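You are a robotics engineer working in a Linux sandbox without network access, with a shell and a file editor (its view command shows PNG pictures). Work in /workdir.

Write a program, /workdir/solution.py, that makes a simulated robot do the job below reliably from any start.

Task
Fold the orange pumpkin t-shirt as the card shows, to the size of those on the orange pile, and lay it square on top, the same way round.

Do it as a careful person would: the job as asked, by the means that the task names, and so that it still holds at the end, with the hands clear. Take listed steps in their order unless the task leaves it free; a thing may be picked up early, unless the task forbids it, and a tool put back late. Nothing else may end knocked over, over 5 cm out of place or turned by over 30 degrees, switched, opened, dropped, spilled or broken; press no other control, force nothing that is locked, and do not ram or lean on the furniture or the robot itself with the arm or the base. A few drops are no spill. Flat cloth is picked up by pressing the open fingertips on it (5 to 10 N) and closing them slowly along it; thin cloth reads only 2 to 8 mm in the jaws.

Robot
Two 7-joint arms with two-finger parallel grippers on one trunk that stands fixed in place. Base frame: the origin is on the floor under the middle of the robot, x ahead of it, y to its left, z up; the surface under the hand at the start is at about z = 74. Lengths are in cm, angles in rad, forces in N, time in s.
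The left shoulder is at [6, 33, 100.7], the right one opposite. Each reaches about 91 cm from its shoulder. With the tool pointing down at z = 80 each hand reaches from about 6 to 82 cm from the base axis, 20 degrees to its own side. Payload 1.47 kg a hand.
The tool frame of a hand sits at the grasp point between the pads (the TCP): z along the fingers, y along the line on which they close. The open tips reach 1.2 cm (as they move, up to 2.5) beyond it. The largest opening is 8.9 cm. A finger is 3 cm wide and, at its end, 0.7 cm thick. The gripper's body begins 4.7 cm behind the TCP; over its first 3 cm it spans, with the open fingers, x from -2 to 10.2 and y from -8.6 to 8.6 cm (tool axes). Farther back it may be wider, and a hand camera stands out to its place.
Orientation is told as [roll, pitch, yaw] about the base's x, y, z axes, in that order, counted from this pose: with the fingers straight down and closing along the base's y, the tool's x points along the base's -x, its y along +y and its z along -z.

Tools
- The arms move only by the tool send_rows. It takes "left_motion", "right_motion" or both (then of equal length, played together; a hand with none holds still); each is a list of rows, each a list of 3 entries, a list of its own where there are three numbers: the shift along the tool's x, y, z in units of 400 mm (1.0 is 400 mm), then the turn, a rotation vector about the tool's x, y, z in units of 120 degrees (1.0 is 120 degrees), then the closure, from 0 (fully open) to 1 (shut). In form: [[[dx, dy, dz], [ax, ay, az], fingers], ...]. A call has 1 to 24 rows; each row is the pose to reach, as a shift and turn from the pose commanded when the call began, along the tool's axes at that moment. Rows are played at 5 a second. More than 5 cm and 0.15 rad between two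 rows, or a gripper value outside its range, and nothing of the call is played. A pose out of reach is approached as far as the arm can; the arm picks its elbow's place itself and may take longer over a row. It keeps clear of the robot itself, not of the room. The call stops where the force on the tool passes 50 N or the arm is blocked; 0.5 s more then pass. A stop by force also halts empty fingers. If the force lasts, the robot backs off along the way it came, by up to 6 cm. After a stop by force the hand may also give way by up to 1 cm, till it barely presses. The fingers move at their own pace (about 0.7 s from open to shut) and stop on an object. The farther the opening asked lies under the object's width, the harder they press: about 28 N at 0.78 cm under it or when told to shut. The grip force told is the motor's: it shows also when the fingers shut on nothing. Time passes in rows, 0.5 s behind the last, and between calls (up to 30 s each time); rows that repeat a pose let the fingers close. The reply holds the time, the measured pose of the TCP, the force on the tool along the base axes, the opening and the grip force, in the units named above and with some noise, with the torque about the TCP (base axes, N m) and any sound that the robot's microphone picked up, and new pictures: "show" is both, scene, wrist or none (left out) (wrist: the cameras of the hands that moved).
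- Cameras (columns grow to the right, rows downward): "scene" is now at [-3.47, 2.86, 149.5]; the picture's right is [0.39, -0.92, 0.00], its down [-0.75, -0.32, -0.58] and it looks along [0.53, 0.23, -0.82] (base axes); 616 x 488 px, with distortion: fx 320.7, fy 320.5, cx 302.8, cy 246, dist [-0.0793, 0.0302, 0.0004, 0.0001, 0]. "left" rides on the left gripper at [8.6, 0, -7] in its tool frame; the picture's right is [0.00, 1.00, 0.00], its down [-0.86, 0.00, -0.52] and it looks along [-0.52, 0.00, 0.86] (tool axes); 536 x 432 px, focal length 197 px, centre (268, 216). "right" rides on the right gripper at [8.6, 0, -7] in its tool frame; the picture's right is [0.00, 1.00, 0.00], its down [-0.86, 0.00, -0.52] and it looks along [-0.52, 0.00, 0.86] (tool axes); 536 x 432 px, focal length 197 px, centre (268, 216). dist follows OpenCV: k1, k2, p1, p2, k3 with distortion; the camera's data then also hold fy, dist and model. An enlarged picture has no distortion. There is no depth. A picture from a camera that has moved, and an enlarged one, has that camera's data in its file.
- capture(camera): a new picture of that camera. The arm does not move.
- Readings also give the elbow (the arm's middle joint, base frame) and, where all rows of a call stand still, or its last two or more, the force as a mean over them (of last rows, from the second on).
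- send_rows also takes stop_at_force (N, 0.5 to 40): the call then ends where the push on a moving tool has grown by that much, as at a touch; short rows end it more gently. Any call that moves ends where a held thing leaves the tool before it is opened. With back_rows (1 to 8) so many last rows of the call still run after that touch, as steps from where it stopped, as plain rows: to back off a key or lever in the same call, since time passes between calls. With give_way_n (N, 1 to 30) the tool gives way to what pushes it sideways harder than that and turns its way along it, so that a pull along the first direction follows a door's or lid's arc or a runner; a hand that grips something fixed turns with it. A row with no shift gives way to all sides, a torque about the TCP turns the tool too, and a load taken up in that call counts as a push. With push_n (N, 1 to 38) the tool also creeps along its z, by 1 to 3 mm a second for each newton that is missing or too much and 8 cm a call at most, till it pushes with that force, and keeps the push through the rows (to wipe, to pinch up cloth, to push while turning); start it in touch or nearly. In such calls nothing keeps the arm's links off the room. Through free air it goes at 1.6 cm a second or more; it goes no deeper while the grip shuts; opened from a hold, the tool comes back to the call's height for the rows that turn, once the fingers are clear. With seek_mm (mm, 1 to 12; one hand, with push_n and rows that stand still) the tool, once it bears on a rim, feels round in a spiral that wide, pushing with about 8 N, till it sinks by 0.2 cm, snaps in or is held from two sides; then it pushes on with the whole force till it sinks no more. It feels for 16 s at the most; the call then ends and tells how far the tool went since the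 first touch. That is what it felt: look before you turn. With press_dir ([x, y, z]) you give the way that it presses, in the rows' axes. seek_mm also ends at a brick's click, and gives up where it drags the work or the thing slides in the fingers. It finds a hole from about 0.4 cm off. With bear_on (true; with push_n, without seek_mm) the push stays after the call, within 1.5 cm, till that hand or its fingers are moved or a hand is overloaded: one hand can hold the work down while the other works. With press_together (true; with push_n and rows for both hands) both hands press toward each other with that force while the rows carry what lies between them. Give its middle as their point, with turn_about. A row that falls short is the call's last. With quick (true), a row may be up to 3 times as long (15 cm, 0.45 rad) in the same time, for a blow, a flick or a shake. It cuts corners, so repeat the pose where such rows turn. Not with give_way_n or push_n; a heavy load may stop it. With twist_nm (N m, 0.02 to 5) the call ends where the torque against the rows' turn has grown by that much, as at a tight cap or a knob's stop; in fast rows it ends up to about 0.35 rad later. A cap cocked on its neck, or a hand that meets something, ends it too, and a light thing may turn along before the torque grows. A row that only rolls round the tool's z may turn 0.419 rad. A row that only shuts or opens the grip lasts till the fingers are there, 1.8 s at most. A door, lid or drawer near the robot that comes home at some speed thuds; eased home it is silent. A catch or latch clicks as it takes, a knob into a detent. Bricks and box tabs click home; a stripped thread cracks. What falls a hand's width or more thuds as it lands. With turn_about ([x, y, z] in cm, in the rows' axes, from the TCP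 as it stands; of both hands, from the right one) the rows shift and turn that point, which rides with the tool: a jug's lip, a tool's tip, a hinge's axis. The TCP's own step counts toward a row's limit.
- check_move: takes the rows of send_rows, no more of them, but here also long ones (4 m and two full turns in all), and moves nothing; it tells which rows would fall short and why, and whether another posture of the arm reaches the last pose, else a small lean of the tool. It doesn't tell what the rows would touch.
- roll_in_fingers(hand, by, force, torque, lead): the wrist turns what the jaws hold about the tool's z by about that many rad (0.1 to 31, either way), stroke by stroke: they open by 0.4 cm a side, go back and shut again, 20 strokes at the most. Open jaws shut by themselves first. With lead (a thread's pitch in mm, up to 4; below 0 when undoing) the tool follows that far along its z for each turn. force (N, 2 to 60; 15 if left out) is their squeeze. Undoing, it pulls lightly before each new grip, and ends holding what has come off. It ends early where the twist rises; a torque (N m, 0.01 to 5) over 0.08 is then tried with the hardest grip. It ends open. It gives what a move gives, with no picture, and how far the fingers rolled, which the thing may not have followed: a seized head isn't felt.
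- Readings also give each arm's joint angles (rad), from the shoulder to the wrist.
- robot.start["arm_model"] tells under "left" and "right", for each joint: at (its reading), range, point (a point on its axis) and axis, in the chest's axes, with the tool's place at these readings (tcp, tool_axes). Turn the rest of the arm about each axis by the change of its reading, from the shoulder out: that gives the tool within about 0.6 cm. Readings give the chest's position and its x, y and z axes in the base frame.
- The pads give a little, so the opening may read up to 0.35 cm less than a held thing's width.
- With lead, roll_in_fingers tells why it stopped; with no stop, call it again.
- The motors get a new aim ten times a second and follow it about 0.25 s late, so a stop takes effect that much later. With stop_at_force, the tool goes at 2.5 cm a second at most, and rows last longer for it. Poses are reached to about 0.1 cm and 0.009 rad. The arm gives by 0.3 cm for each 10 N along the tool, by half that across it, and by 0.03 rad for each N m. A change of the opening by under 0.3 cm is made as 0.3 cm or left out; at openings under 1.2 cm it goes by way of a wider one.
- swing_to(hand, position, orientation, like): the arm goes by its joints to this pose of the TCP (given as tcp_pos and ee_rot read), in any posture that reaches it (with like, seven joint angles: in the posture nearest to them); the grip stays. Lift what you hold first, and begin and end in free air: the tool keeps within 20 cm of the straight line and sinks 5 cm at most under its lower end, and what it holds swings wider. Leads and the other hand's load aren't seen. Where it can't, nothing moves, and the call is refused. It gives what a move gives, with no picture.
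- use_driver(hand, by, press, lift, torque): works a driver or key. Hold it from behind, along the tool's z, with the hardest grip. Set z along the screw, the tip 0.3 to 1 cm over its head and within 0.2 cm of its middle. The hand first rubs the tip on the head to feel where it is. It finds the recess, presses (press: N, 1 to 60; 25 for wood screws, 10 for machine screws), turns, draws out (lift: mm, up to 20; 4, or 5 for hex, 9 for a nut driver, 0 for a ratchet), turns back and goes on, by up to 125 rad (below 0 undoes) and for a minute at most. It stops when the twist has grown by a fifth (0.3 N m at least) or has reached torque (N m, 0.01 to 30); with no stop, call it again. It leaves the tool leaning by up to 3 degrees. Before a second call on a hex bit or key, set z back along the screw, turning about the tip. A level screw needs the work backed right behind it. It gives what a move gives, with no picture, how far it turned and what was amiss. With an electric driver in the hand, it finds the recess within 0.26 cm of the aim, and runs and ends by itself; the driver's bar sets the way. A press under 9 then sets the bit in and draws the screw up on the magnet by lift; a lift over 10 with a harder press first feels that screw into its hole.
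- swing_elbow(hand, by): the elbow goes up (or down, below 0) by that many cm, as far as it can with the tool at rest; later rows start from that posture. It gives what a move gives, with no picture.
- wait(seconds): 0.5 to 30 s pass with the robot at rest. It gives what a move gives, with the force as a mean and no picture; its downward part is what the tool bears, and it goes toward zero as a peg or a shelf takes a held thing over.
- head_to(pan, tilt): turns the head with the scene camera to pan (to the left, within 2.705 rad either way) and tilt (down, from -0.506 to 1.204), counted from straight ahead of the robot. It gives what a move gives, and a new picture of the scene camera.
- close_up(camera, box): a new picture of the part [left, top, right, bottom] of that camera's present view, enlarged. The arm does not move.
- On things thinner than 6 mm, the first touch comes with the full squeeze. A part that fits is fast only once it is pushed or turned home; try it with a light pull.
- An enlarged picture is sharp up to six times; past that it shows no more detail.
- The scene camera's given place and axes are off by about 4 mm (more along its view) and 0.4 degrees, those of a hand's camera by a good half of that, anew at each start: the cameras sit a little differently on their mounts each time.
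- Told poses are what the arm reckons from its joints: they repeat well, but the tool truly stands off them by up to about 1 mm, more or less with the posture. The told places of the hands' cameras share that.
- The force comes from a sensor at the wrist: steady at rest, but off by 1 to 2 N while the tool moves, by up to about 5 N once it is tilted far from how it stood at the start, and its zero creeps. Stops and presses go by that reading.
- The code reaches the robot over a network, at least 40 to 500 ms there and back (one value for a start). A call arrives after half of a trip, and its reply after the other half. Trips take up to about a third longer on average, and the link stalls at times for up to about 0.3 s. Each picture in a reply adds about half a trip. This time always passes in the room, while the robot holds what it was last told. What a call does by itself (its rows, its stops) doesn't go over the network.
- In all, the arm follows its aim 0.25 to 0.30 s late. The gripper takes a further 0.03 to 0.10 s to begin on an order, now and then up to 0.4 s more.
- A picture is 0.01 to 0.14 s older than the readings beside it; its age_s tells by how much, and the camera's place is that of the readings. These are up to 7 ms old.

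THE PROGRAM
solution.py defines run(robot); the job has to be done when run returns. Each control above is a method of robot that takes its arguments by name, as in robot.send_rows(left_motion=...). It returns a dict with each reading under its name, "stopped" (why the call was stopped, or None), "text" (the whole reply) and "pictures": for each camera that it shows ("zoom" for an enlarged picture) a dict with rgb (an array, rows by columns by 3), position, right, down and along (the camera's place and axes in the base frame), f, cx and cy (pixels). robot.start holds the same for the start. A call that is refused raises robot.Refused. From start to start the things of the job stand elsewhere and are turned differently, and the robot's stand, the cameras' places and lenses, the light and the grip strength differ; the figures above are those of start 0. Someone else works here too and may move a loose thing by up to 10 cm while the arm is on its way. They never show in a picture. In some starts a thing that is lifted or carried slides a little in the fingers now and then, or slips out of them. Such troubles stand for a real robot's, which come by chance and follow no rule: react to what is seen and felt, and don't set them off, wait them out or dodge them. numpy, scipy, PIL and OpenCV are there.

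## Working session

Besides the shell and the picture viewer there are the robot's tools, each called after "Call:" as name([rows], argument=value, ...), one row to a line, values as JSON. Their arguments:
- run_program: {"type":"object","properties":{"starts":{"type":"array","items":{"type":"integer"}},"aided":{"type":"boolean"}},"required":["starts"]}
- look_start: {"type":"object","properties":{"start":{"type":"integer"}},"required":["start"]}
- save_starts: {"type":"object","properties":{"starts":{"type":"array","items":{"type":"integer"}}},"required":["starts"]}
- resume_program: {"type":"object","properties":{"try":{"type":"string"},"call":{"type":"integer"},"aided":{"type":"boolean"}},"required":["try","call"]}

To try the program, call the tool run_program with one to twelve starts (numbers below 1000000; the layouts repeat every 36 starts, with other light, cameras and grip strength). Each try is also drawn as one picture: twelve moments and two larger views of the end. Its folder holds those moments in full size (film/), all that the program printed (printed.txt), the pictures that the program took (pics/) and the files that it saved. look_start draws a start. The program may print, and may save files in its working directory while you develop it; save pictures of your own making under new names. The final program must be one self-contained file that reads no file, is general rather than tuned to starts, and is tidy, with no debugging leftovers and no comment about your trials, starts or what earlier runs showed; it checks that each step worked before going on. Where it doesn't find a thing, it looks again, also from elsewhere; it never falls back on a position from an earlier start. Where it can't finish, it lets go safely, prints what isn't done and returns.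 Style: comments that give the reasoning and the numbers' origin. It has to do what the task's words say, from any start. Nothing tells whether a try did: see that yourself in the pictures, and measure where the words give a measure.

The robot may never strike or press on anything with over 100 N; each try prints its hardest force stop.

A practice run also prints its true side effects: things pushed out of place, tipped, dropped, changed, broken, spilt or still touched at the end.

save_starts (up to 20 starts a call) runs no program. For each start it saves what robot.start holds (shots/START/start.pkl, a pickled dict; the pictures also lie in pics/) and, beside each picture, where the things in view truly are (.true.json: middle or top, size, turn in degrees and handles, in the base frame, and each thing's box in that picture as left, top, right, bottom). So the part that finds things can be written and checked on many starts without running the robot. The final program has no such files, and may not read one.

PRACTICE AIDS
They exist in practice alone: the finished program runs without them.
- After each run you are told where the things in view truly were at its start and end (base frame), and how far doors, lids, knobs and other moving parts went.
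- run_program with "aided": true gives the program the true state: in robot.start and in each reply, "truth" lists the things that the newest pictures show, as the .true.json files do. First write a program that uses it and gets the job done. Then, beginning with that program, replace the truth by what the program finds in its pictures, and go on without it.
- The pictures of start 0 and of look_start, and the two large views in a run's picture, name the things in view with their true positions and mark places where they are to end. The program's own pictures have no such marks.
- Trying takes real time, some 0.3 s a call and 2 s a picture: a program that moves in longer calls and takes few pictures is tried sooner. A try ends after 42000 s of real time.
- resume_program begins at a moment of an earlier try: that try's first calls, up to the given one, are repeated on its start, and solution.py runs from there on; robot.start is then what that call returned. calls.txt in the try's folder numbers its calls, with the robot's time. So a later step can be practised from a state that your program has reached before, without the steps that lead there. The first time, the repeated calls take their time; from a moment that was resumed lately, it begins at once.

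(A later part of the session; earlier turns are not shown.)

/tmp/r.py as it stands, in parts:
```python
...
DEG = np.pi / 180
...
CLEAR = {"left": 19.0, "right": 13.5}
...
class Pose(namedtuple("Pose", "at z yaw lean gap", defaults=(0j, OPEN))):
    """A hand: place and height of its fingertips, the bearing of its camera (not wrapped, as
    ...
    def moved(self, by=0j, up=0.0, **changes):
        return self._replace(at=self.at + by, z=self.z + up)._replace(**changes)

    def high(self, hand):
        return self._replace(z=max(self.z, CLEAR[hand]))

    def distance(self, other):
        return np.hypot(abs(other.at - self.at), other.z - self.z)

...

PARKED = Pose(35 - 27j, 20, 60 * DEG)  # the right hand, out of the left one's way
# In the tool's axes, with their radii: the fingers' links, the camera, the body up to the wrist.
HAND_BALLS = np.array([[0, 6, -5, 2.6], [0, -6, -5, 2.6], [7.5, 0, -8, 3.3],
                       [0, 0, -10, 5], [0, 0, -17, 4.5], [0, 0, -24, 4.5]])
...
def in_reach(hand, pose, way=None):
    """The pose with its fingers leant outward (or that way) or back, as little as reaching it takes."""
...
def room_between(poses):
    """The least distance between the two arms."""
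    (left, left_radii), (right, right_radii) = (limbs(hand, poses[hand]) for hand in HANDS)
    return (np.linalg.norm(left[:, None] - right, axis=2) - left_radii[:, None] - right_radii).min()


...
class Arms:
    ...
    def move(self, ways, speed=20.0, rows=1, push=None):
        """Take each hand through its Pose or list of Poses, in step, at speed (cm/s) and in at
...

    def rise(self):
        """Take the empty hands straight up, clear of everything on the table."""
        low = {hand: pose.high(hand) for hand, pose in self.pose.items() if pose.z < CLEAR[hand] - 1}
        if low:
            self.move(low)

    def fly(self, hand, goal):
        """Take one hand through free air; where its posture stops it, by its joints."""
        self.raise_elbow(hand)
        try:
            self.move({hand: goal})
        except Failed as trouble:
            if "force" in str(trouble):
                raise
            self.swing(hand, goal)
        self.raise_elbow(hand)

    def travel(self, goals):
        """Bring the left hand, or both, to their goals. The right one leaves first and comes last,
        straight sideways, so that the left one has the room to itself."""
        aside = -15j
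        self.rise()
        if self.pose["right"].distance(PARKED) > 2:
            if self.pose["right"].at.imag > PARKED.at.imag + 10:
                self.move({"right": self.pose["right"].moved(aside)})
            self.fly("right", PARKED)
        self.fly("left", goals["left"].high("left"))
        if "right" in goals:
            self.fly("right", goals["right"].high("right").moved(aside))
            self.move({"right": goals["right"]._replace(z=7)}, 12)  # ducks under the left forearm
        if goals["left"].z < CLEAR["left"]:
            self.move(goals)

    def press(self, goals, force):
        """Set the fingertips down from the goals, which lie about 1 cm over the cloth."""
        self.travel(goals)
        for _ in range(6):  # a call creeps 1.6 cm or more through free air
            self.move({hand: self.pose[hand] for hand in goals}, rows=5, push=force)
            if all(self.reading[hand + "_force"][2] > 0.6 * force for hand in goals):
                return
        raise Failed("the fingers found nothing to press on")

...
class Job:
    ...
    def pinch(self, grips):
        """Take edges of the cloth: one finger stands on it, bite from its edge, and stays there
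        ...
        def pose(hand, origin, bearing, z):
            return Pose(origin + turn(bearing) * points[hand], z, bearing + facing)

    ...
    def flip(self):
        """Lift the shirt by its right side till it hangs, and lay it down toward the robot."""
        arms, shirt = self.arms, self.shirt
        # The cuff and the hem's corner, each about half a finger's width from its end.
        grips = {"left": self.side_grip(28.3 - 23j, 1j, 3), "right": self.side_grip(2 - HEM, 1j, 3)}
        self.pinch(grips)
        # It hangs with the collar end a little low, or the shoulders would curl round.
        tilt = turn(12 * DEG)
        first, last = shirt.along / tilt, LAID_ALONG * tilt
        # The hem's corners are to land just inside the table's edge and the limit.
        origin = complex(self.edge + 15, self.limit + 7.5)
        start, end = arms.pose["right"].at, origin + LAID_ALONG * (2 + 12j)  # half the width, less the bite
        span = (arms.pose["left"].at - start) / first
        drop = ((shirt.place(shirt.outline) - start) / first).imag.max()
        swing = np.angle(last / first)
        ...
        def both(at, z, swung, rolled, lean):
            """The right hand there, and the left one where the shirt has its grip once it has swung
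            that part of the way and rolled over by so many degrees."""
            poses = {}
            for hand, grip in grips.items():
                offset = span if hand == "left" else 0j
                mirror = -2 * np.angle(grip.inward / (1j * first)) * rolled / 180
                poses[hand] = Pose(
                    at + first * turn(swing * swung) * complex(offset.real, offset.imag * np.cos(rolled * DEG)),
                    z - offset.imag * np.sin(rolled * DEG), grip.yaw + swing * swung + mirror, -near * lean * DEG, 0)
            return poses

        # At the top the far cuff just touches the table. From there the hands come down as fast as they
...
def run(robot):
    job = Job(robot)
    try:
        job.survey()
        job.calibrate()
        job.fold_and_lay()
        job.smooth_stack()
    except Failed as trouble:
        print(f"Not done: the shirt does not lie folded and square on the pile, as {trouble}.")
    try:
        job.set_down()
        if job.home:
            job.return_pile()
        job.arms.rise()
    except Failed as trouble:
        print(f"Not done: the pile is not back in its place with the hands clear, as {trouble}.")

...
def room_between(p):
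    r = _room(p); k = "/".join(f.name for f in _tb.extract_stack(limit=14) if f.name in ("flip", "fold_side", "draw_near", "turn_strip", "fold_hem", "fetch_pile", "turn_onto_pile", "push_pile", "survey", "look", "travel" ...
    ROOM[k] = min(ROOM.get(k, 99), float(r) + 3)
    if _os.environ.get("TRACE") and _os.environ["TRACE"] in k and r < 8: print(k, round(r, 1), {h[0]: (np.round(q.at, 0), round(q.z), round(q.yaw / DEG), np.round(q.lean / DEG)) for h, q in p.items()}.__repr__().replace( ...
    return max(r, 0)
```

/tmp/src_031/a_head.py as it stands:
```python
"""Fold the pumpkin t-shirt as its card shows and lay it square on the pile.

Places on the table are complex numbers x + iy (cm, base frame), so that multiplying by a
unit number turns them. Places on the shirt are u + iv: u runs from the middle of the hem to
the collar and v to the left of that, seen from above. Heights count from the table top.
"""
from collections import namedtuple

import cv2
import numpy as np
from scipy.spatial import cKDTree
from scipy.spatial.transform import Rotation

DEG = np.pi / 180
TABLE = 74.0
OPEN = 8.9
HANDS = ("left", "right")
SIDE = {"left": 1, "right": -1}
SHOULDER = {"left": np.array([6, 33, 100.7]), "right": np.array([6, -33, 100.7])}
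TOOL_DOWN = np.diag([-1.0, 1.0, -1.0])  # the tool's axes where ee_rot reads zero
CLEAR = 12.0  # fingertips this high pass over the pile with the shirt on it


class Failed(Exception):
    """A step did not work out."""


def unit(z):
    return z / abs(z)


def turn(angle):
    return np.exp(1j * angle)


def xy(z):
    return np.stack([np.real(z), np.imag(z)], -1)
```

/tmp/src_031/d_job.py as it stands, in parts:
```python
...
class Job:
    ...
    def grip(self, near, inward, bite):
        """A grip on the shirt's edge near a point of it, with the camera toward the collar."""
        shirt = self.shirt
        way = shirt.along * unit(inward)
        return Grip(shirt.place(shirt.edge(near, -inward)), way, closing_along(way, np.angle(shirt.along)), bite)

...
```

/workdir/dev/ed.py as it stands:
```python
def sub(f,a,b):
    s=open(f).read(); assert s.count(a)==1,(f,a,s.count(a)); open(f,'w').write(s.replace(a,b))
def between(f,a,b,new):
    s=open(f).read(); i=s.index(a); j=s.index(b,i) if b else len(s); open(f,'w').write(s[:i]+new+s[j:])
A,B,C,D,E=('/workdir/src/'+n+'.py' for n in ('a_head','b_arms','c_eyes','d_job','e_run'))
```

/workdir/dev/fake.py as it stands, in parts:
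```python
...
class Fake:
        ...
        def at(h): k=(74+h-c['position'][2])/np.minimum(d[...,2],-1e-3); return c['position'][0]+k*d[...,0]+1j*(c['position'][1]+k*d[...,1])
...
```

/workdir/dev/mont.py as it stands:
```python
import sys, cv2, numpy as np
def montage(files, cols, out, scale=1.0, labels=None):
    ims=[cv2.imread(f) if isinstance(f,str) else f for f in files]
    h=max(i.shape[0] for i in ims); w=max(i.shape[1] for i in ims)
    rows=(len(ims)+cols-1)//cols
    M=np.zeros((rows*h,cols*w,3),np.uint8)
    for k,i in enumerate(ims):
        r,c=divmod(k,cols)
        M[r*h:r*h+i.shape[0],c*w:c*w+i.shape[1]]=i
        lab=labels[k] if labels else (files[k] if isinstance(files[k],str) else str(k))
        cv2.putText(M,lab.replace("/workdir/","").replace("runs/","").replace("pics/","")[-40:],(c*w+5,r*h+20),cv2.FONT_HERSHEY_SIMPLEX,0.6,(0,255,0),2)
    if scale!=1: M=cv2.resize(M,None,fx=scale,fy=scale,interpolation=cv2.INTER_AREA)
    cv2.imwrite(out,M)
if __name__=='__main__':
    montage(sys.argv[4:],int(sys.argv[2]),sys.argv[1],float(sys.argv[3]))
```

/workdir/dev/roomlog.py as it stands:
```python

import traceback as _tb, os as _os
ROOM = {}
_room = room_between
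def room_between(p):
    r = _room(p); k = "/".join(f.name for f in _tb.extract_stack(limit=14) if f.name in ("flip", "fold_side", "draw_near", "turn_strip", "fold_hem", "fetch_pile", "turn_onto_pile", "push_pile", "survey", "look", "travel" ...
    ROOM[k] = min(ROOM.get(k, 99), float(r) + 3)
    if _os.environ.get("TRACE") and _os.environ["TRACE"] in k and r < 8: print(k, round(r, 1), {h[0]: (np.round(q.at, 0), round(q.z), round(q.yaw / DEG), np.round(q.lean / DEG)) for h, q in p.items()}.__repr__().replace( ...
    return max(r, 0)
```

```bash
cd /workdir && python3 - <<'E'
import sys; sys.path.insert(0,'dev')
from ed import *
between(B,'''    def rise(self):''','''    def fly(self''','')
between(B,'''    def travel(self, goals):''','''    def press(self''','''    def withdraw(self):
        """Take the empty hands straight up, and the right one sideways from under the left forearm."""
        low = {hand: self.pose[hand]._replace(z=z)
               for hand, z in (("left", CLEAR["left"]), ("right", DUCKED)) if self.pose[hand].z < z - 1}
        if low:
            self.move(low)
        right = self.pose["right"]
        if right.distance(PARKED) > 2:
            if right.at.imag > PARKED.at.imag + 10:
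                self.move({"right": right.high("right").moved(ASIDE)})
            self.fly("right", PARKED)

    def travel(self, goals):
        """Bring the left hand, or both, to their goals. The right one leaves first and comes last,
        so that the left one has the room to itself."""
        self.withdraw()
        self.fly("left", goals["left"].high("left"))
        if "right" in goals:
            self.fly("right", goals["right"].high("right").moved(ASIDE))
            self.move({"right": goals["right"]._replace(z=DUCKED)}, 12)
        if goals["left"].z < CLEAR["left"]:
            self.move(goals)

''')
sub(B,'''out of the left one's way
''','''out of the left one's way
ASIDE, DUCKED = -15j, 7.0  # it comes from so far aside, and so low that it passes under the left forearm
''')
sub(E,"job.arms.rise()","job.arms.withdraw()")
sub(D,'''        self.pinch(grips)
        # It hangs with''','''        # The farther the left arm stretches, the lower it lies over the right wrist, which then leans back.
        for lean in np.arange(0, 16) * DEG * shirt.along:
            grips["right"] = grips["right"]._replace(lean=lean)
            if room_between({hand: in_reach(hand, Pose(g.edge, 0, g.yaw, g.lean)) for hand, g in grips.items()}) > 3:
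                break
        self.pinch(grips)
        # It hangs with''')
sub(D,'''                    z - offset.imag * np.sin(rolled * DEG), grip.yaw + swing * swung + mirror, -near * lean * DEG, 0)
''','''                    z - offset.imag * np.sin(rolled * DEG), grip.yaw + swing * swung + mirror,
                    grip.lean * (1 - swung) - near * lean * DEG, 0)
''')
E
sed -i 's/"rise"/"withdraw"/' dev/roomlog.py; cat src/*.py dev/roomlog.py > /tmp/r.py
t(){ echo "== $*"; AT=$1 ROT=$2 python3 dev/fake.py /tmp/r.py $3 $4 $5 | grep -v "^The stack" | sed 's/shirt None//; s/unused.*//; s/fold_//g'| cut -c1-330; }
t 3.9+37.3j -2 39.5 -10 58+66j; t 6+33j -3 39.5 -10 66+66j;  t 6+33j 7 39.5 -10 66+66j; t 6+40j -5 39.5 -5 64+73j; t 3.9+37.3j -2 34.5 -10 52+66j; t 2+35j 2 34.5 0 52+76j; t 2+35j 2 29.5 -15 48+60j; t 4+35j 2 34.5 -15 48+60j;  t 4+35j 0 39.5 -15 58+60j; t 4+37j 0 44.5 -10 63+66j
```

```text
== 3.9+37.3j -2 39.5 -10 58+66j
{'flip': 0.7, 'flip/pinch/travel': 2.7, 'flip/pinch': 2.7, 'flip/lift': 1.3, 'turn_strip/look/travel/withdraw': 2.4}
t 314 pile (58.1+66j)  roll {'left': [-1.59, 2.88], 'right': [-2.55, 2.63]} {'flipl': 1, 'flipr': 10, 'sidel': 0, 'sider': 0, 'heml': 7, 'hemr': 9, 'turn_onto_pilel': 13, 'turn_onto_piler': 13} 
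== 6+33j -3 39.5 -10 66+66j
{'flip': -1.7, 'flip/pinch/travel': 2.5, 'flip/pinch': 2.5, 'flip/lift': 1.8, 'turn_strip/look/travel/withdraw': 2.4}
t 314 pile (67.1+65.4j)  roll {'left': [-1.59, 2.88], 'right': [-2.55, 2.63]} {'flipl': 9, 'flipr': 15, 'sidel': 0, 'sider': 0, 'heml': 7, 'hemr': 9, 'turn_onto_pilel': 13, 'turn_onto_piler': 13} 
== 6+33j 7 39.5 -10 66+66j
{'flip': -0.8, 'flip/pinch/travel': 3.0, 'flip/pinch': 3.0, 'turn_strip/look/travel/withdraw': 2.4}
t 314 pile (67.3+65.3j)  roll {'left': [-1.59, 2.88], 'right': [-2.55, 2.63]} {'flipl': 11, 'flipr': 13, 'sidel': 0, 'sider': 0, 'heml': 7, 'hemr': 9, 'turn_onto_pilel': 13, 'turn_onto_piler': 13} 
== 6+40j -5 39.5 -5 64+73j
{'flip': 1.6, 'flip/pinch/travel': 2.7, 'flip/pinch': 2.7, 'flip/lift': -0.6, 'turn_strip/look/travel/withdraw': 2.3}
t 316 pile (64.8+72.6j)  roll {'left': [-1.69, 2.88], 'right': [-2.55, 2.67]} {'flipl': 0, 'flipr': 8, 'sidel': 0, 'sider': 0, 'heml': 4, 'hemr': 14, 'turn_onto_pilel': 13, 'turn_onto_piler': 13} 
== 3.9+37.3j -2 34.5 -10 52+66j
{'flip/lift': 2.2}
t 314 pile (52.1+66j)  roll {'left': [-1.58, 2.88], 'right': [-2.55, 2.63]} {'flipl': 0, 'flipr': 0, 'sidel': 0, 'sider': 0, 'heml': 4, 'hemr': 4, 'turn_onto_pilel': 13, 'turn_onto_piler': 13} 
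== 2+35j 2 34.5 0 52+76j
{'flip/lift': 1.8}
t 317 pile (52+76j)  roll {'left': [-1.81, 2.88], 'right': [-2.55, 2.71]} {'flipl': 0, 'flipr': 0, 'sidel': 0, 'sider': 0, 'heml': 4, 'hemr': 10, 'turn_onto_pilel': 13, 'turn_onto_piler': 13} 
== 2+35j 2 29.5 -15 48+60j
{}
t 313 pile (48+60j)  roll {'left': [-1.44, 2.88], 'right': [-2.55, 2.58]} {'flipl': 0, 'flipr': 0, 'sidel': 0, 'sider': 0, 'heml': 4, 'hemr': 4, 'turn_onto_pilel': 13, 'turn_onto_piler': 13} 
== 4+35j 2 34.5 -15 48+60j
{'flip': 2.6, 'flip/pinch/travel': 2.7, 'flip/pinch': 2.7, 'turn_strip/look/travel/withdraw': 2.5}
t 314 pile (48+60j)  roll {'left': [-1.47, 2.88], 'right': [-2.55, 2.58]} {'flipl': 0, 'flipr': 2, 'sidel': 0, 'sider': 0, 'heml': 4, 'hemr': 4, 'turn_onto_pilel': 13, 'turn_onto_piler': 13} 
== 4+35j 0 39.5 -15 58+60j
{'flip': -0.5, 'flip/pinch/travel': 2.6, 'flip/pinch': 2.6, 'flip/lift': 2.6, 'turn_strip/look/travel/withdraw': 1.7}
t 313 pile (58.1+59.9j)  roll {'left': [-1.49, 2.88], 'right': [-2.55, 2.58]} {'flipl': 8, 'flipr': 11, 'sidel': 0, 'sider': 0, 'heml': 10, 'hemr': 6, 'turn_onto_pilel': 13, 'turn_onto_piler': 13} 
== 4+37j 0 44.5 -10 63+66j
Looking again, as the left hand cannot reach (92, 25).
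Looking again, as the right hand cannot reach (88, -2).
Looking again, as the right hand cannot reach (88, -2).
Looking again, as the right hand cannot reach (88, -2).
Looking again, as the right hand cannot reach (88, -2).
Looking again, as the right hand cannot reach (88, -2).
Looking again, as the right hand cannot reach (88, -2).
Looking again, as the right hand cannot reach (88, -2).
Looking again, as the right hand cannot reach (88, -2).
Looking again, as the right hand cannot reach (88, -2).
Looking again, as the right hand cannot reach (88, -2).
Looking again, as the right hand cannot reach (88, -2).
Looking again, as the right hand cannot reach (88, -2).
Looking again, as the right hand cannot reach (88, -2).
Not done: the shirt does not lie folded and square on the pile, as too many steps have gone wrong.
{'flip': -3.0, 'flip/pinch/travel': 1.0, 'flip/pinch': 1.0, 'flip/lift': 0.9, '': 0.9, 'look/travel/withdraw': 0.9}
t 382 pile (63+66j) shirt 1279 roll {'left': [-0.93, 2.88], 'right': [-2.55, 0.91]} {'flipl': 12, 'flipr': 15} 
```

```bash
cd /workdir && python3 dev/mont.py /tmp/a.png 3 0.8 runs/047_start25/pics/{121,129,136}_left.png
```

```text
(no output)
```

View /tmp/a.png

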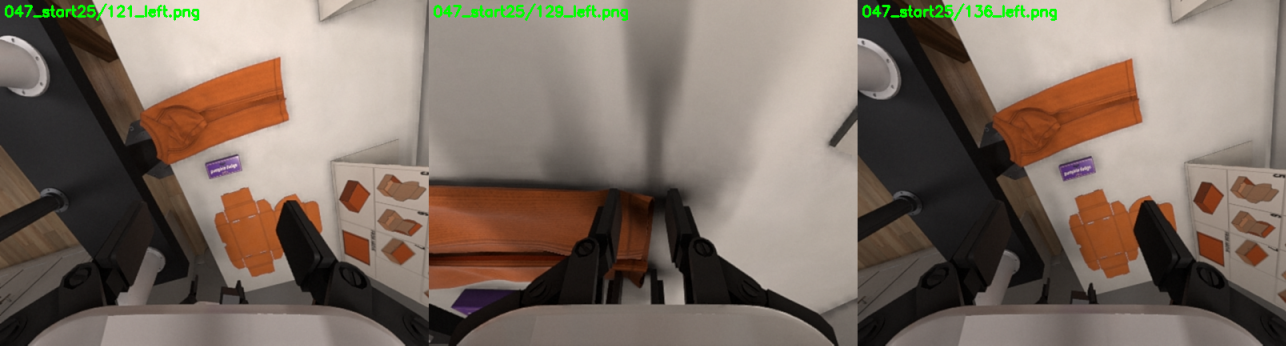

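```bash
cd /workdir && sed -i 's/and r < 8:/and r < float(_os.environ.get("RM", 8)):/' dev/roomlog.py; cat src/*.py dev/roomlog.py > /tmp/r.py; RM=4 TRACE=flip/li AT=6+40j ROT=-5 python3 dev/fake.py /tmp/r.py 39.5 -5 64+73j | grep ^flip | cut -c1-100; for e in "39.5 -10" "39.5 -5" "34.5 -5"; do echo $e; RM=99 TRACE=flip/l AT=3.9+37.3j ROT=-2 python3 dev/fake.py /tmp/r.py $e 58+66j | grep ^flip | sed -n '9p;13p;17p;19p;23p' | cut -c1-100; done
```

```text
flip/lift 3.1 {'l': ((72+13j), 3, -8, (0j)), 'r': ((46+23j), 2, -8, (8-1j))}
flip/lift 2.5 {'l': ((73+15j), 5, -6, (0j)), 'r': ((47+23j), 4, -6, (8-0j))}
flip/lift 1.7 {'l': ((73+17j), 7, -5, (0j)), 'r': ((47+24j), 6, -5, (8-0j))}
flip/lift 0.9 {'l': ((74+19j), 10, -4, (0j)), 'r': ((47+25j), 8, -4, (8-0j))}
flip/lift -0.0 {'l': ((74+21j), 12, -3, (0j)), 'r': ((47+26j), 10, -3, (8+0j))}
flip/lift -0.6 {'l': ((75+23j), 14, 3, (3-0j)), 'r': ((49+24j), 12, 3, (10-0j))}
flip/lift -0.4 {'l': ((76+24j), 16, 10, (6-1j)), 'r': ((51+23j), 15, 10, (12-0j))}
flip/lift 0.6 {'l': ((76+26j), 19, 16, (8-1j)), 'r': ((53+22j), 17, 16, (15-1j))}
flip/lift 1.7 {'l': ((77+27j), 21, 22, (11-2j)), 'r': ((54+20j), 19, 22, (17-1j))}
flip/lift 3.2 {'l': ((77+29j), 23, 28, (14-2j)), 'r': ((56+19j), 21, 28, (19-1j))}
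flip/lift 3.2 {'l': ((72+13j), 1, -5, (0j)), 'r': ((46+23j), 1, -5, (8-1j))}
39.5 -10
flip/lift 4.1 {'l': ((75+21j), 21, 24, (11-2j)), 'r': ((53+13j), 19, 24, (17-2j))}
flip/lift 10.6 {'l': ((78+28j), 30, 48, (22-3j)), 'r': ((60+9j), 28, 48, (26-3j))}
flip/lift 11.4 {'l': ((82+28j), 36, 65, (33-5j)), 'r': ((70+4j), 34, 65, (38-2j))}
flip/lift 11.7 {'l': ((84+27j), 39, 72, (39-5j)), 'r': ((75+2j), 37, 72, (44-1j))}
flip/lift 3.1 {'l': ((71+6j), 1, -2, (1-0j)), 'r': ((45+15j), 1, -2, (10-0j))}
39.5 -5
flip/lift 2.4 {'l': ((75+26j), 21, 24, (11-2j)), 'r': ((53+18j), 19, 24, (15-2j))}
flip/lift 9.8 {'l': ((78+33j), 30, 48, (22-3j)), 'r': ((60+14j), 28, 48, (24-3j))}
flip/lift 11.7 {'l': ((82+33j), 36, 65, (33-4j)), 'r': ((70+9j), 34, 65, (39-1j))}
flip/lift 12.2 {'l': ((84+32j), 39, 72, (39-5j)), 'r': ((75+7j), 37, 72, (47+1j))}
flip/lift 3.0 {'l': ((71+11j), 1, -2, (0j)), 'r': ((45+20j), 1, -2, (6-0j))}
34.5 -5
flip/lift 3.0 {'l': ((71+26j), 21, 24, (11-2j)), 'r': ((48+18j), 19, 24, (11-2j))}
flip/lift 9.9 {'l': ((73+33j), 30, 48, (22-3j)), 'r': ((55+14j), 28, 48, (22-3j))}
flip/lift 11.4 {'l': ((77+33j), 37, 65, (30-4j)), 'r': ((65+9j), 34, 65, (34-2j))}
flip/lift 11.8 {'l': ((79+32j), 39, 72, (34-5j)), 'r': ((70+7j), 37, 72, (41-1j))}
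flip/lift 4.0 {'l': ((66+11j), 1, -2, (0j)), 'r': ((40+20j), 1, -2, (0j))}
```

```bash
cd /workdir; wc -l src/*.py solution.py; cat src/a_head.py src/b_arms.py
```

```text
    48 src/a_head.py
   250 src/b_arms.py
   167 src/c_eyes.py
   520 src/d_job.py
    18 src/e_run.py
   995 solution.py
  1998 total
"""Fold the pumpkin t-shirt as its card shows and lay it square on the pile.

The card's steps: spread it face down, fold both sides and sleeves in, bring the hem up to the
collar, turn it over. After each step the left hand's camera looks at the shirt, and the outline
that it finds decides what comes next, so a step that did not work is done again. Turning the shirt
over takes both hands, so the pile is slid into their reach for that and then pushed back.

Places on the table are complex numbers x + iy (cm, base frame), so that multiplying by a
unit number turns them. Places on the shirt are u + iv: u runs from the middle of the hem to
the collar and v to the left of that, seen from above. Heights count from the table top.
"""
from collections import namedtuple
from contextlib import suppress
from functools import partial

import cv2
import numpy as np
from scipy.spatial import cKDTree
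from scipy.spatial.transform import Rotation

DEG = np.pi / 180
# From the robot's description: the table's height, the largest opening, the shoulders and the camera.
TABLE = 74.0
OPEN = 8.9
HANDS = ("left", "right")
SIDE = {"left": 1, "right": -1}
SHOULDER = {"left": np.array([6, 33, 100.7]), "right": np.array([6, -33, 100.7])}
CAMERA = np.array([8.6, 0, -7])  # in the tool's axes
TOOL_DOWN = np.diag([-1.0, 1.0, -1.0])  # the tool's axes where ee_rot reads zero
# Travelling heights. A swing may sink by 5 cm and still passes over the stack; the left hand keeps
# higher, as its forearm at times lies over the right one's wrist.
CLEAR = {"left": 19.0, "right": 13.5}


class Failed(Exception):
    """A step did not work out."""


def unit(z):
    return z / abs(z)


def turn(angle):
    return np.exp(1j * angle)


def xy(z):
    return np.stack([np.real(z), np.imag(z)], -1)


# ---------------------------------------------------------------------------- the arms

class Pose(namedtuple("Pose", "at z yaw lean gap", defaults=(0j, OPEN))):
    """A hand: place and height of its fingertips, the bearing of its camera (not wrapped, as
    the wrist cannot spin on), where the fingers point (direction times angle), and the opening."""

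    def frame(self):
        """The TCP and the tool's axes."""
        axes = (lean_turn(self.lean) * Rotation.from_euler("z", self.yaw - np.pi)).as_matrix() @ TOOL_DOWN
        tip = np.array([self.at.real, self.at.imag, TABLE + self.z])
        return tip - tip_length(self.gap) * axes[:, 2], axes

    def moved(self, by=0j, up=0.0, **changes):
        return self._replace(at=self.at + by, z=self.z + up)._replace(**changes)

    def high(self, hand):
        return self._replace(z=max(self.z, CLEAR[hand]))

    def distance(self, other):
        return np.hypot(abs(other.at - self.at), other.z - self.z)

    def toward(self, other, part):
        return Pose(*(a + part * (b - a) for a, b in zip(self, other)))


PARKED = Pose(35 - 27j, 20, 60 * DEG)  # the right hand, out of the left one's way
ASIDE, DUCKED = -15j, 7.0  # it comes from so far aside, and so low that it passes under the left forearm
# In the tool's axes, with their radii: the fingers' links, the camera, the body up to the wrist.
HAND_BALLS = np.array([[0, 6, -5, 2.6], [0, -6, -5, 2.6], [7.5, 0, -8, 3.3],
                       [0, 0, -10, 5], [0, 0, -17, 4.5], [0, 0, -24, 4.5]])


def lean_turn(lean):
    return Rotation.from_rotvec([lean.imag, -lean.real, 0])


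def tip_length(gap):
    """How far the tips reach beyond the TCP; the fingers swing on links (measured by touch)."""
    return np.interp(gap, [0, 2, 4, 6, OPEN], [2.5, 2.56, 2.43, 2.14, 1.24])


def outward(hand, at):
    return unit(at - complex(*SHOULDER[hand][:2]))


def strain(hand, pose):
    """1 where a pose lies too far for the arm, -1 where it lies too near, else 0."""
    tcp, axes = pose.frame()
    # By the arm model, the wrist lies 24.7 cm behind the TCP and 7.6 cm aside, and from 13.4 to
    # 64.9 cm from the shoulder. With the wrist far ahead, hand and forearm come into one line,
    # and there the arm's joints flip.
    x, y, ahead = axes.T @ (tcp - SHOULDER[hand]) - [0, 0, 24.7]
    span = np.hypot(np.hypot(x, y) - 7.6, ahead)
    return 1 if span > 63 else -1 if span < 16 or ahead > span ** 2 / 100 else 0


def in_reach(hand, pose, way=None):
    """The pose with its fingers leant outward (or that way) or back, as little as reaching it takes."""
    way = strain(hand, pose) * (way or outward(hand, pose.at))
    for angle in np.arange(0, 60 * DEG, DEG):
        leant = pose._replace(lean=pose.lean + angle * way)
        if not strain(hand, leant):
            return leant
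    raise Failed(f"the {hand} hand cannot reach ({pose.at.real:.0f}, {pose.at.imag:.0f})")


def limbs(hand, pose):
    """Centres and radii of balls that fill the hand and, with the elbow upright, the forearm."""
    tcp, axes = pose.frame()
    x, y, _ = axes.T @ (SHOULDER[hand] - tcp)
    wrist = tcp + axes @ [*xy(7.6 * unit(complex(x, y))), -24.7]
    back = SHOULDER[hand] - wrist
    span = np.linalg.norm(back)
    # The elbow lies 29.8 cm from the shoulder and 35.1 cm from the wrist; the forearm runs over it.
    slope = (np.arcsin(back[2] / span) + 13 * DEG
             + np.arccos(min(1.0, (span ** 2 + 35.1 ** 2 - 29.8 ** 2) / (2 * 35.1 * span))))
    forearm = 34 * np.array([*xy(unit(complex(*back[:2])) * np.cos(slope)), np.sin(slope)])
    return (np.vstack([tcp + HAND_BALLS[:, :3] @ axes.T, np.linspace(wrist, wrist + forearm, 8)]),
            np.append(HAND_BALLS[:, 3], [4.5] * 8))


def room_between(poses):
    """The least distance between the two arms."""
    (left, left_radii), (right, right_radii) = (limbs(hand, poses[hand]) for hand in HANDS)
    return (np.linalg.norm(left[:, None] - right, axis=2) - left_radii[:, None] - right_radii).min()


def look_pose(at, yaw, height):
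    """The camera at that height over a place; leant so that the fingers hide little round it."""
    pose = Pose(at, height, yaw, 12 * DEG * turn(yaw))
    tcp, axes = pose.frame()
    camera = tcp + axes @ CAMERA
    return pose.moved(at - complex(*camera[:2]), TABLE + height - camera[2])


def closing_along(way, about):
    """The yaw nearest to about at which the fingers close along that way."""
    return about + (np.angle(way) - about) % np.pi - np.pi / 2


class Arms:
    """Moves the hands through Poses. Rows count from the commanded pose, so that is kept here."""

    def __init__(self, robot):
        self.robot = robot
        self.reading = robot.wait(seconds=0.5)
        self.pose = {hand: self.measured(hand) for hand in HANDS}

    def order(self, control, **arguments):
        try:
            self.reading = control(**arguments)
        except self.robot.Refused as refusal:
            raise Failed(str(refusal)) from refusal

    def measured(self, hand):
        """The Pose that the last reading tells."""
        rot = Rotation.from_euler("xyz", self.reading[hand + "_ee_rot"])
        fingers = rot.apply([0, 0, -1])
        gap = self.reading[hand + "_finger_gap"]
        tip = self.reading[hand + "_tcp_pos"] + tip_length(gap) * fingers
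        at = complex(*tip[:2])
        lean = turn(np.arctan2(fingers[1], fingers[0])) * np.arccos(min(1.0, -fingers[2]))
        yaw = (lean_turn(lean).inv() * rot).as_rotvec()[2] + np.pi
        # The last joint tells which way round the wrist is wound.
        wound = np.angle(outward(hand, at)) + SIDE[hand] * self.reading[hand + "_joint angles"][6]
        return Pose(at, tip[2] - TABLE, wound + np.angle(turn(yaw - wound)), lean, gap)

    def move(self, ways, speed=20.0, rows=1, push=None):
        """Take each hand through its Pose or list of Poses, in step, at speed (cm/s) and in at
        least so many rows a leg. With push (N) the hands bear down with that force meanwhile."""
        ways = {hand: [self.pose[hand]] + [in_reach(hand, p) for p in ([way] if isinstance(way, Pose) else way)]
                for hand, way in ways.items()}
        steps = []
        for leg in range(1, len(next(iter(ways.values())))):
            count = rows
            for a, b in (way[leg - 1:leg + 1] for way in ways.values()):
                length = max(a.distance(b), np.linalg.norm(b.frame()[0] - a.frame()[0]))
                angle = np.hypot(b.yaw - a.yaw, abs(b.lean - a.lean))
                # Five rows a second; a row may turn 0.15 rad.
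                count = max(count, int(np.ceil(max(5 * length / speed, angle / 0.125))))
            steps += [{hand: way[leg - 1].toward(way[leg], (i + 1) / count) for hand, way in ways.items()}
                      for i in range(count)]
        # With both arms under way, the robot does not keep them apart by itself.
        if min(room_between({**self.pose, **step}) for step in steps) < min(0, room_between(self.pose) - 0.3):
            raise Failed("the arms would meet")
        for first in range(0, len(steps), 24):  # a call takes 24 rows
            self.send(steps[first:first + 24], push)

    def send(self, steps, push):
        """Play the steps as rows, whose units are 40 cm and 120 degrees, and see that the hands got there."""
        call = {"push_n": push} if push else {}
        for hand in steps[0]:
            origin, axes = self.pose[hand].frame()
            call[hand + "_motion"] = []
            for step in steps:
                tcp, goal = step[hand].frame()
                call[hand + "_motion"].append([
                    (axes.T @ (tcp - origin) / 40).tolist(),
                    (Rotation.from_matrix(axes.T @ goal).as_rotvec() / (120 * DEG)).tolist(),
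                    float(np.clip(1 - step[hand].gap / OPEN, 0, 1))])
        self.order(self.robot.send_rows, **call)
        trouble = self.reading["stopped"]
        for hand, goal in steps[-1].items():
            now = self.measured(hand)
            if push:
                # The hand has crept along its fingers, and the arm gives by 0.03 cm for each N.
                fingers = goal.frame()[1][:, 2]
                crept = (now.z - goal.z) / fingers[2] + 0.03 * self.reading[hand + "_force"][2]
                goal = goal.moved(crept * complex(*fingers[:2]), crept * fingers[2])
            if now.distance(goal) > 1.2:  # more than lag and give account for
                trouble = trouble or f"the {hand} hand fell short"
            self.pose[hand] = goal
        if trouble:
            for hand in steps[0]:
                self.pose[hand] = self.measured(hand)._replace(gap=self.pose[hand].gap)
            raise Failed(trouble)

    def settle(self):
        """Let the free hands come to rest and take over where they truly are."""
        self.order(self.robot.wait, seconds=0.5)
        for hand in HANDS:
            now = self.measured(hand)
            self.pose[hand] = self.pose[hand]._replace(at=now.at, z=now.z)

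    def swing(self, hand, pose):
        """Go to a pose in free air by the joints, with the elbow up and the forearm not twisted."""
        pose = in_reach(hand, pose)
        tcp, axes = pose.frame()
        bearing = np.angle(outward(hand, pose.at))
        self.order(self.robot.swing_to, hand=hand, position=tcp.tolist(),
                   orientation=Rotation.from_matrix(axes @ TOOL_DOWN).as_euler("xyz").tolist(),
                   like=[bearing, -0.3, 0, 2.2, 0, 1.1, SIDE[hand] * (pose.yaw - bearing)])
        self.pose[hand] = (self.measured(hand) if self.reading["stopped"] else pose)._replace(gap=self.pose[hand].gap)

    def raise_elbow(self, hand):
        """Rows let the elbow wander, till it meets the trunk or the other arm: set it upright."""
        joints = self.reading[hand + "_joint angles"]
        # Upright, the upper arm and the forearm are not rolled and the wrist is bent down.
        if max(abs(joints[2]), abs(joints[4])) > 1.15 or joints[5] < 0:
            with suppress(Failed):
                self.swing(hand, self.pose[hand])

    def fly(self, hand, goal):
        """Take one hand through free air; where its posture stops it, by its joints."""
        self.raise_elbow(hand)
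        try:
            self.move({hand: goal})
        except Failed as trouble:
            if "force" in str(trouble):
                raise
            self.swing(hand, goal)
        self.raise_elbow(hand)

    def withdraw(self):
        """Take the empty hands straight up, and the right one sideways from under the left forearm."""
        low = {hand: self.pose[hand]._replace(z=z)
               for hand, z in (("left", CLEAR["left"]), ("right", DUCKED)) if self.pose[hand].z < z - 1}
        if low:
            self.move(low)
        right = self.pose["right"]
        if right.distance(PARKED) > 2:
            if right.at.imag > PARKED.at.imag + 10:
                self.move({"right": right.high("right").moved(ASIDE)})
            self.fly("right", PARKED)

    def travel(self, goals):
        """Bring the left hand, or both, to their goals. The right one leaves first and comes last,
        so that the left one has the room to itself."""
        self.withdraw()
        self.fly("left", goals["left"].high("left"))
        if "right" in goals:
            self.fly("right", goals["right"].high("right").moved(ASIDE))
            self.move({"right": goals["right"]._replace(z=DUCKED)}, 12)
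        if goals["left"].z < CLEAR["left"]:
            self.move(goals)

    def press(self, goals, force):
        """Set the fingertips down from the goals, which lie about 1 cm over the cloth."""
        self.travel(goals)
        for _ in range(6):  # a call creeps 1.6 cm or more through free air
            self.move({hand: self.pose[hand] for hand in goals}, rows=5, push=force)
            if all(self.reading[hand + "_force"][2] > 0.6 * force for hand in goals):
                return
        raise Failed("the fingers found nothing to press on")

    def holds(self, hand):
        """Shut on nothing, the jaws read 0; on this cloth 0.1 cm or more."""
        return self.reading[hand + "_finger_gap"] > 0.04
```

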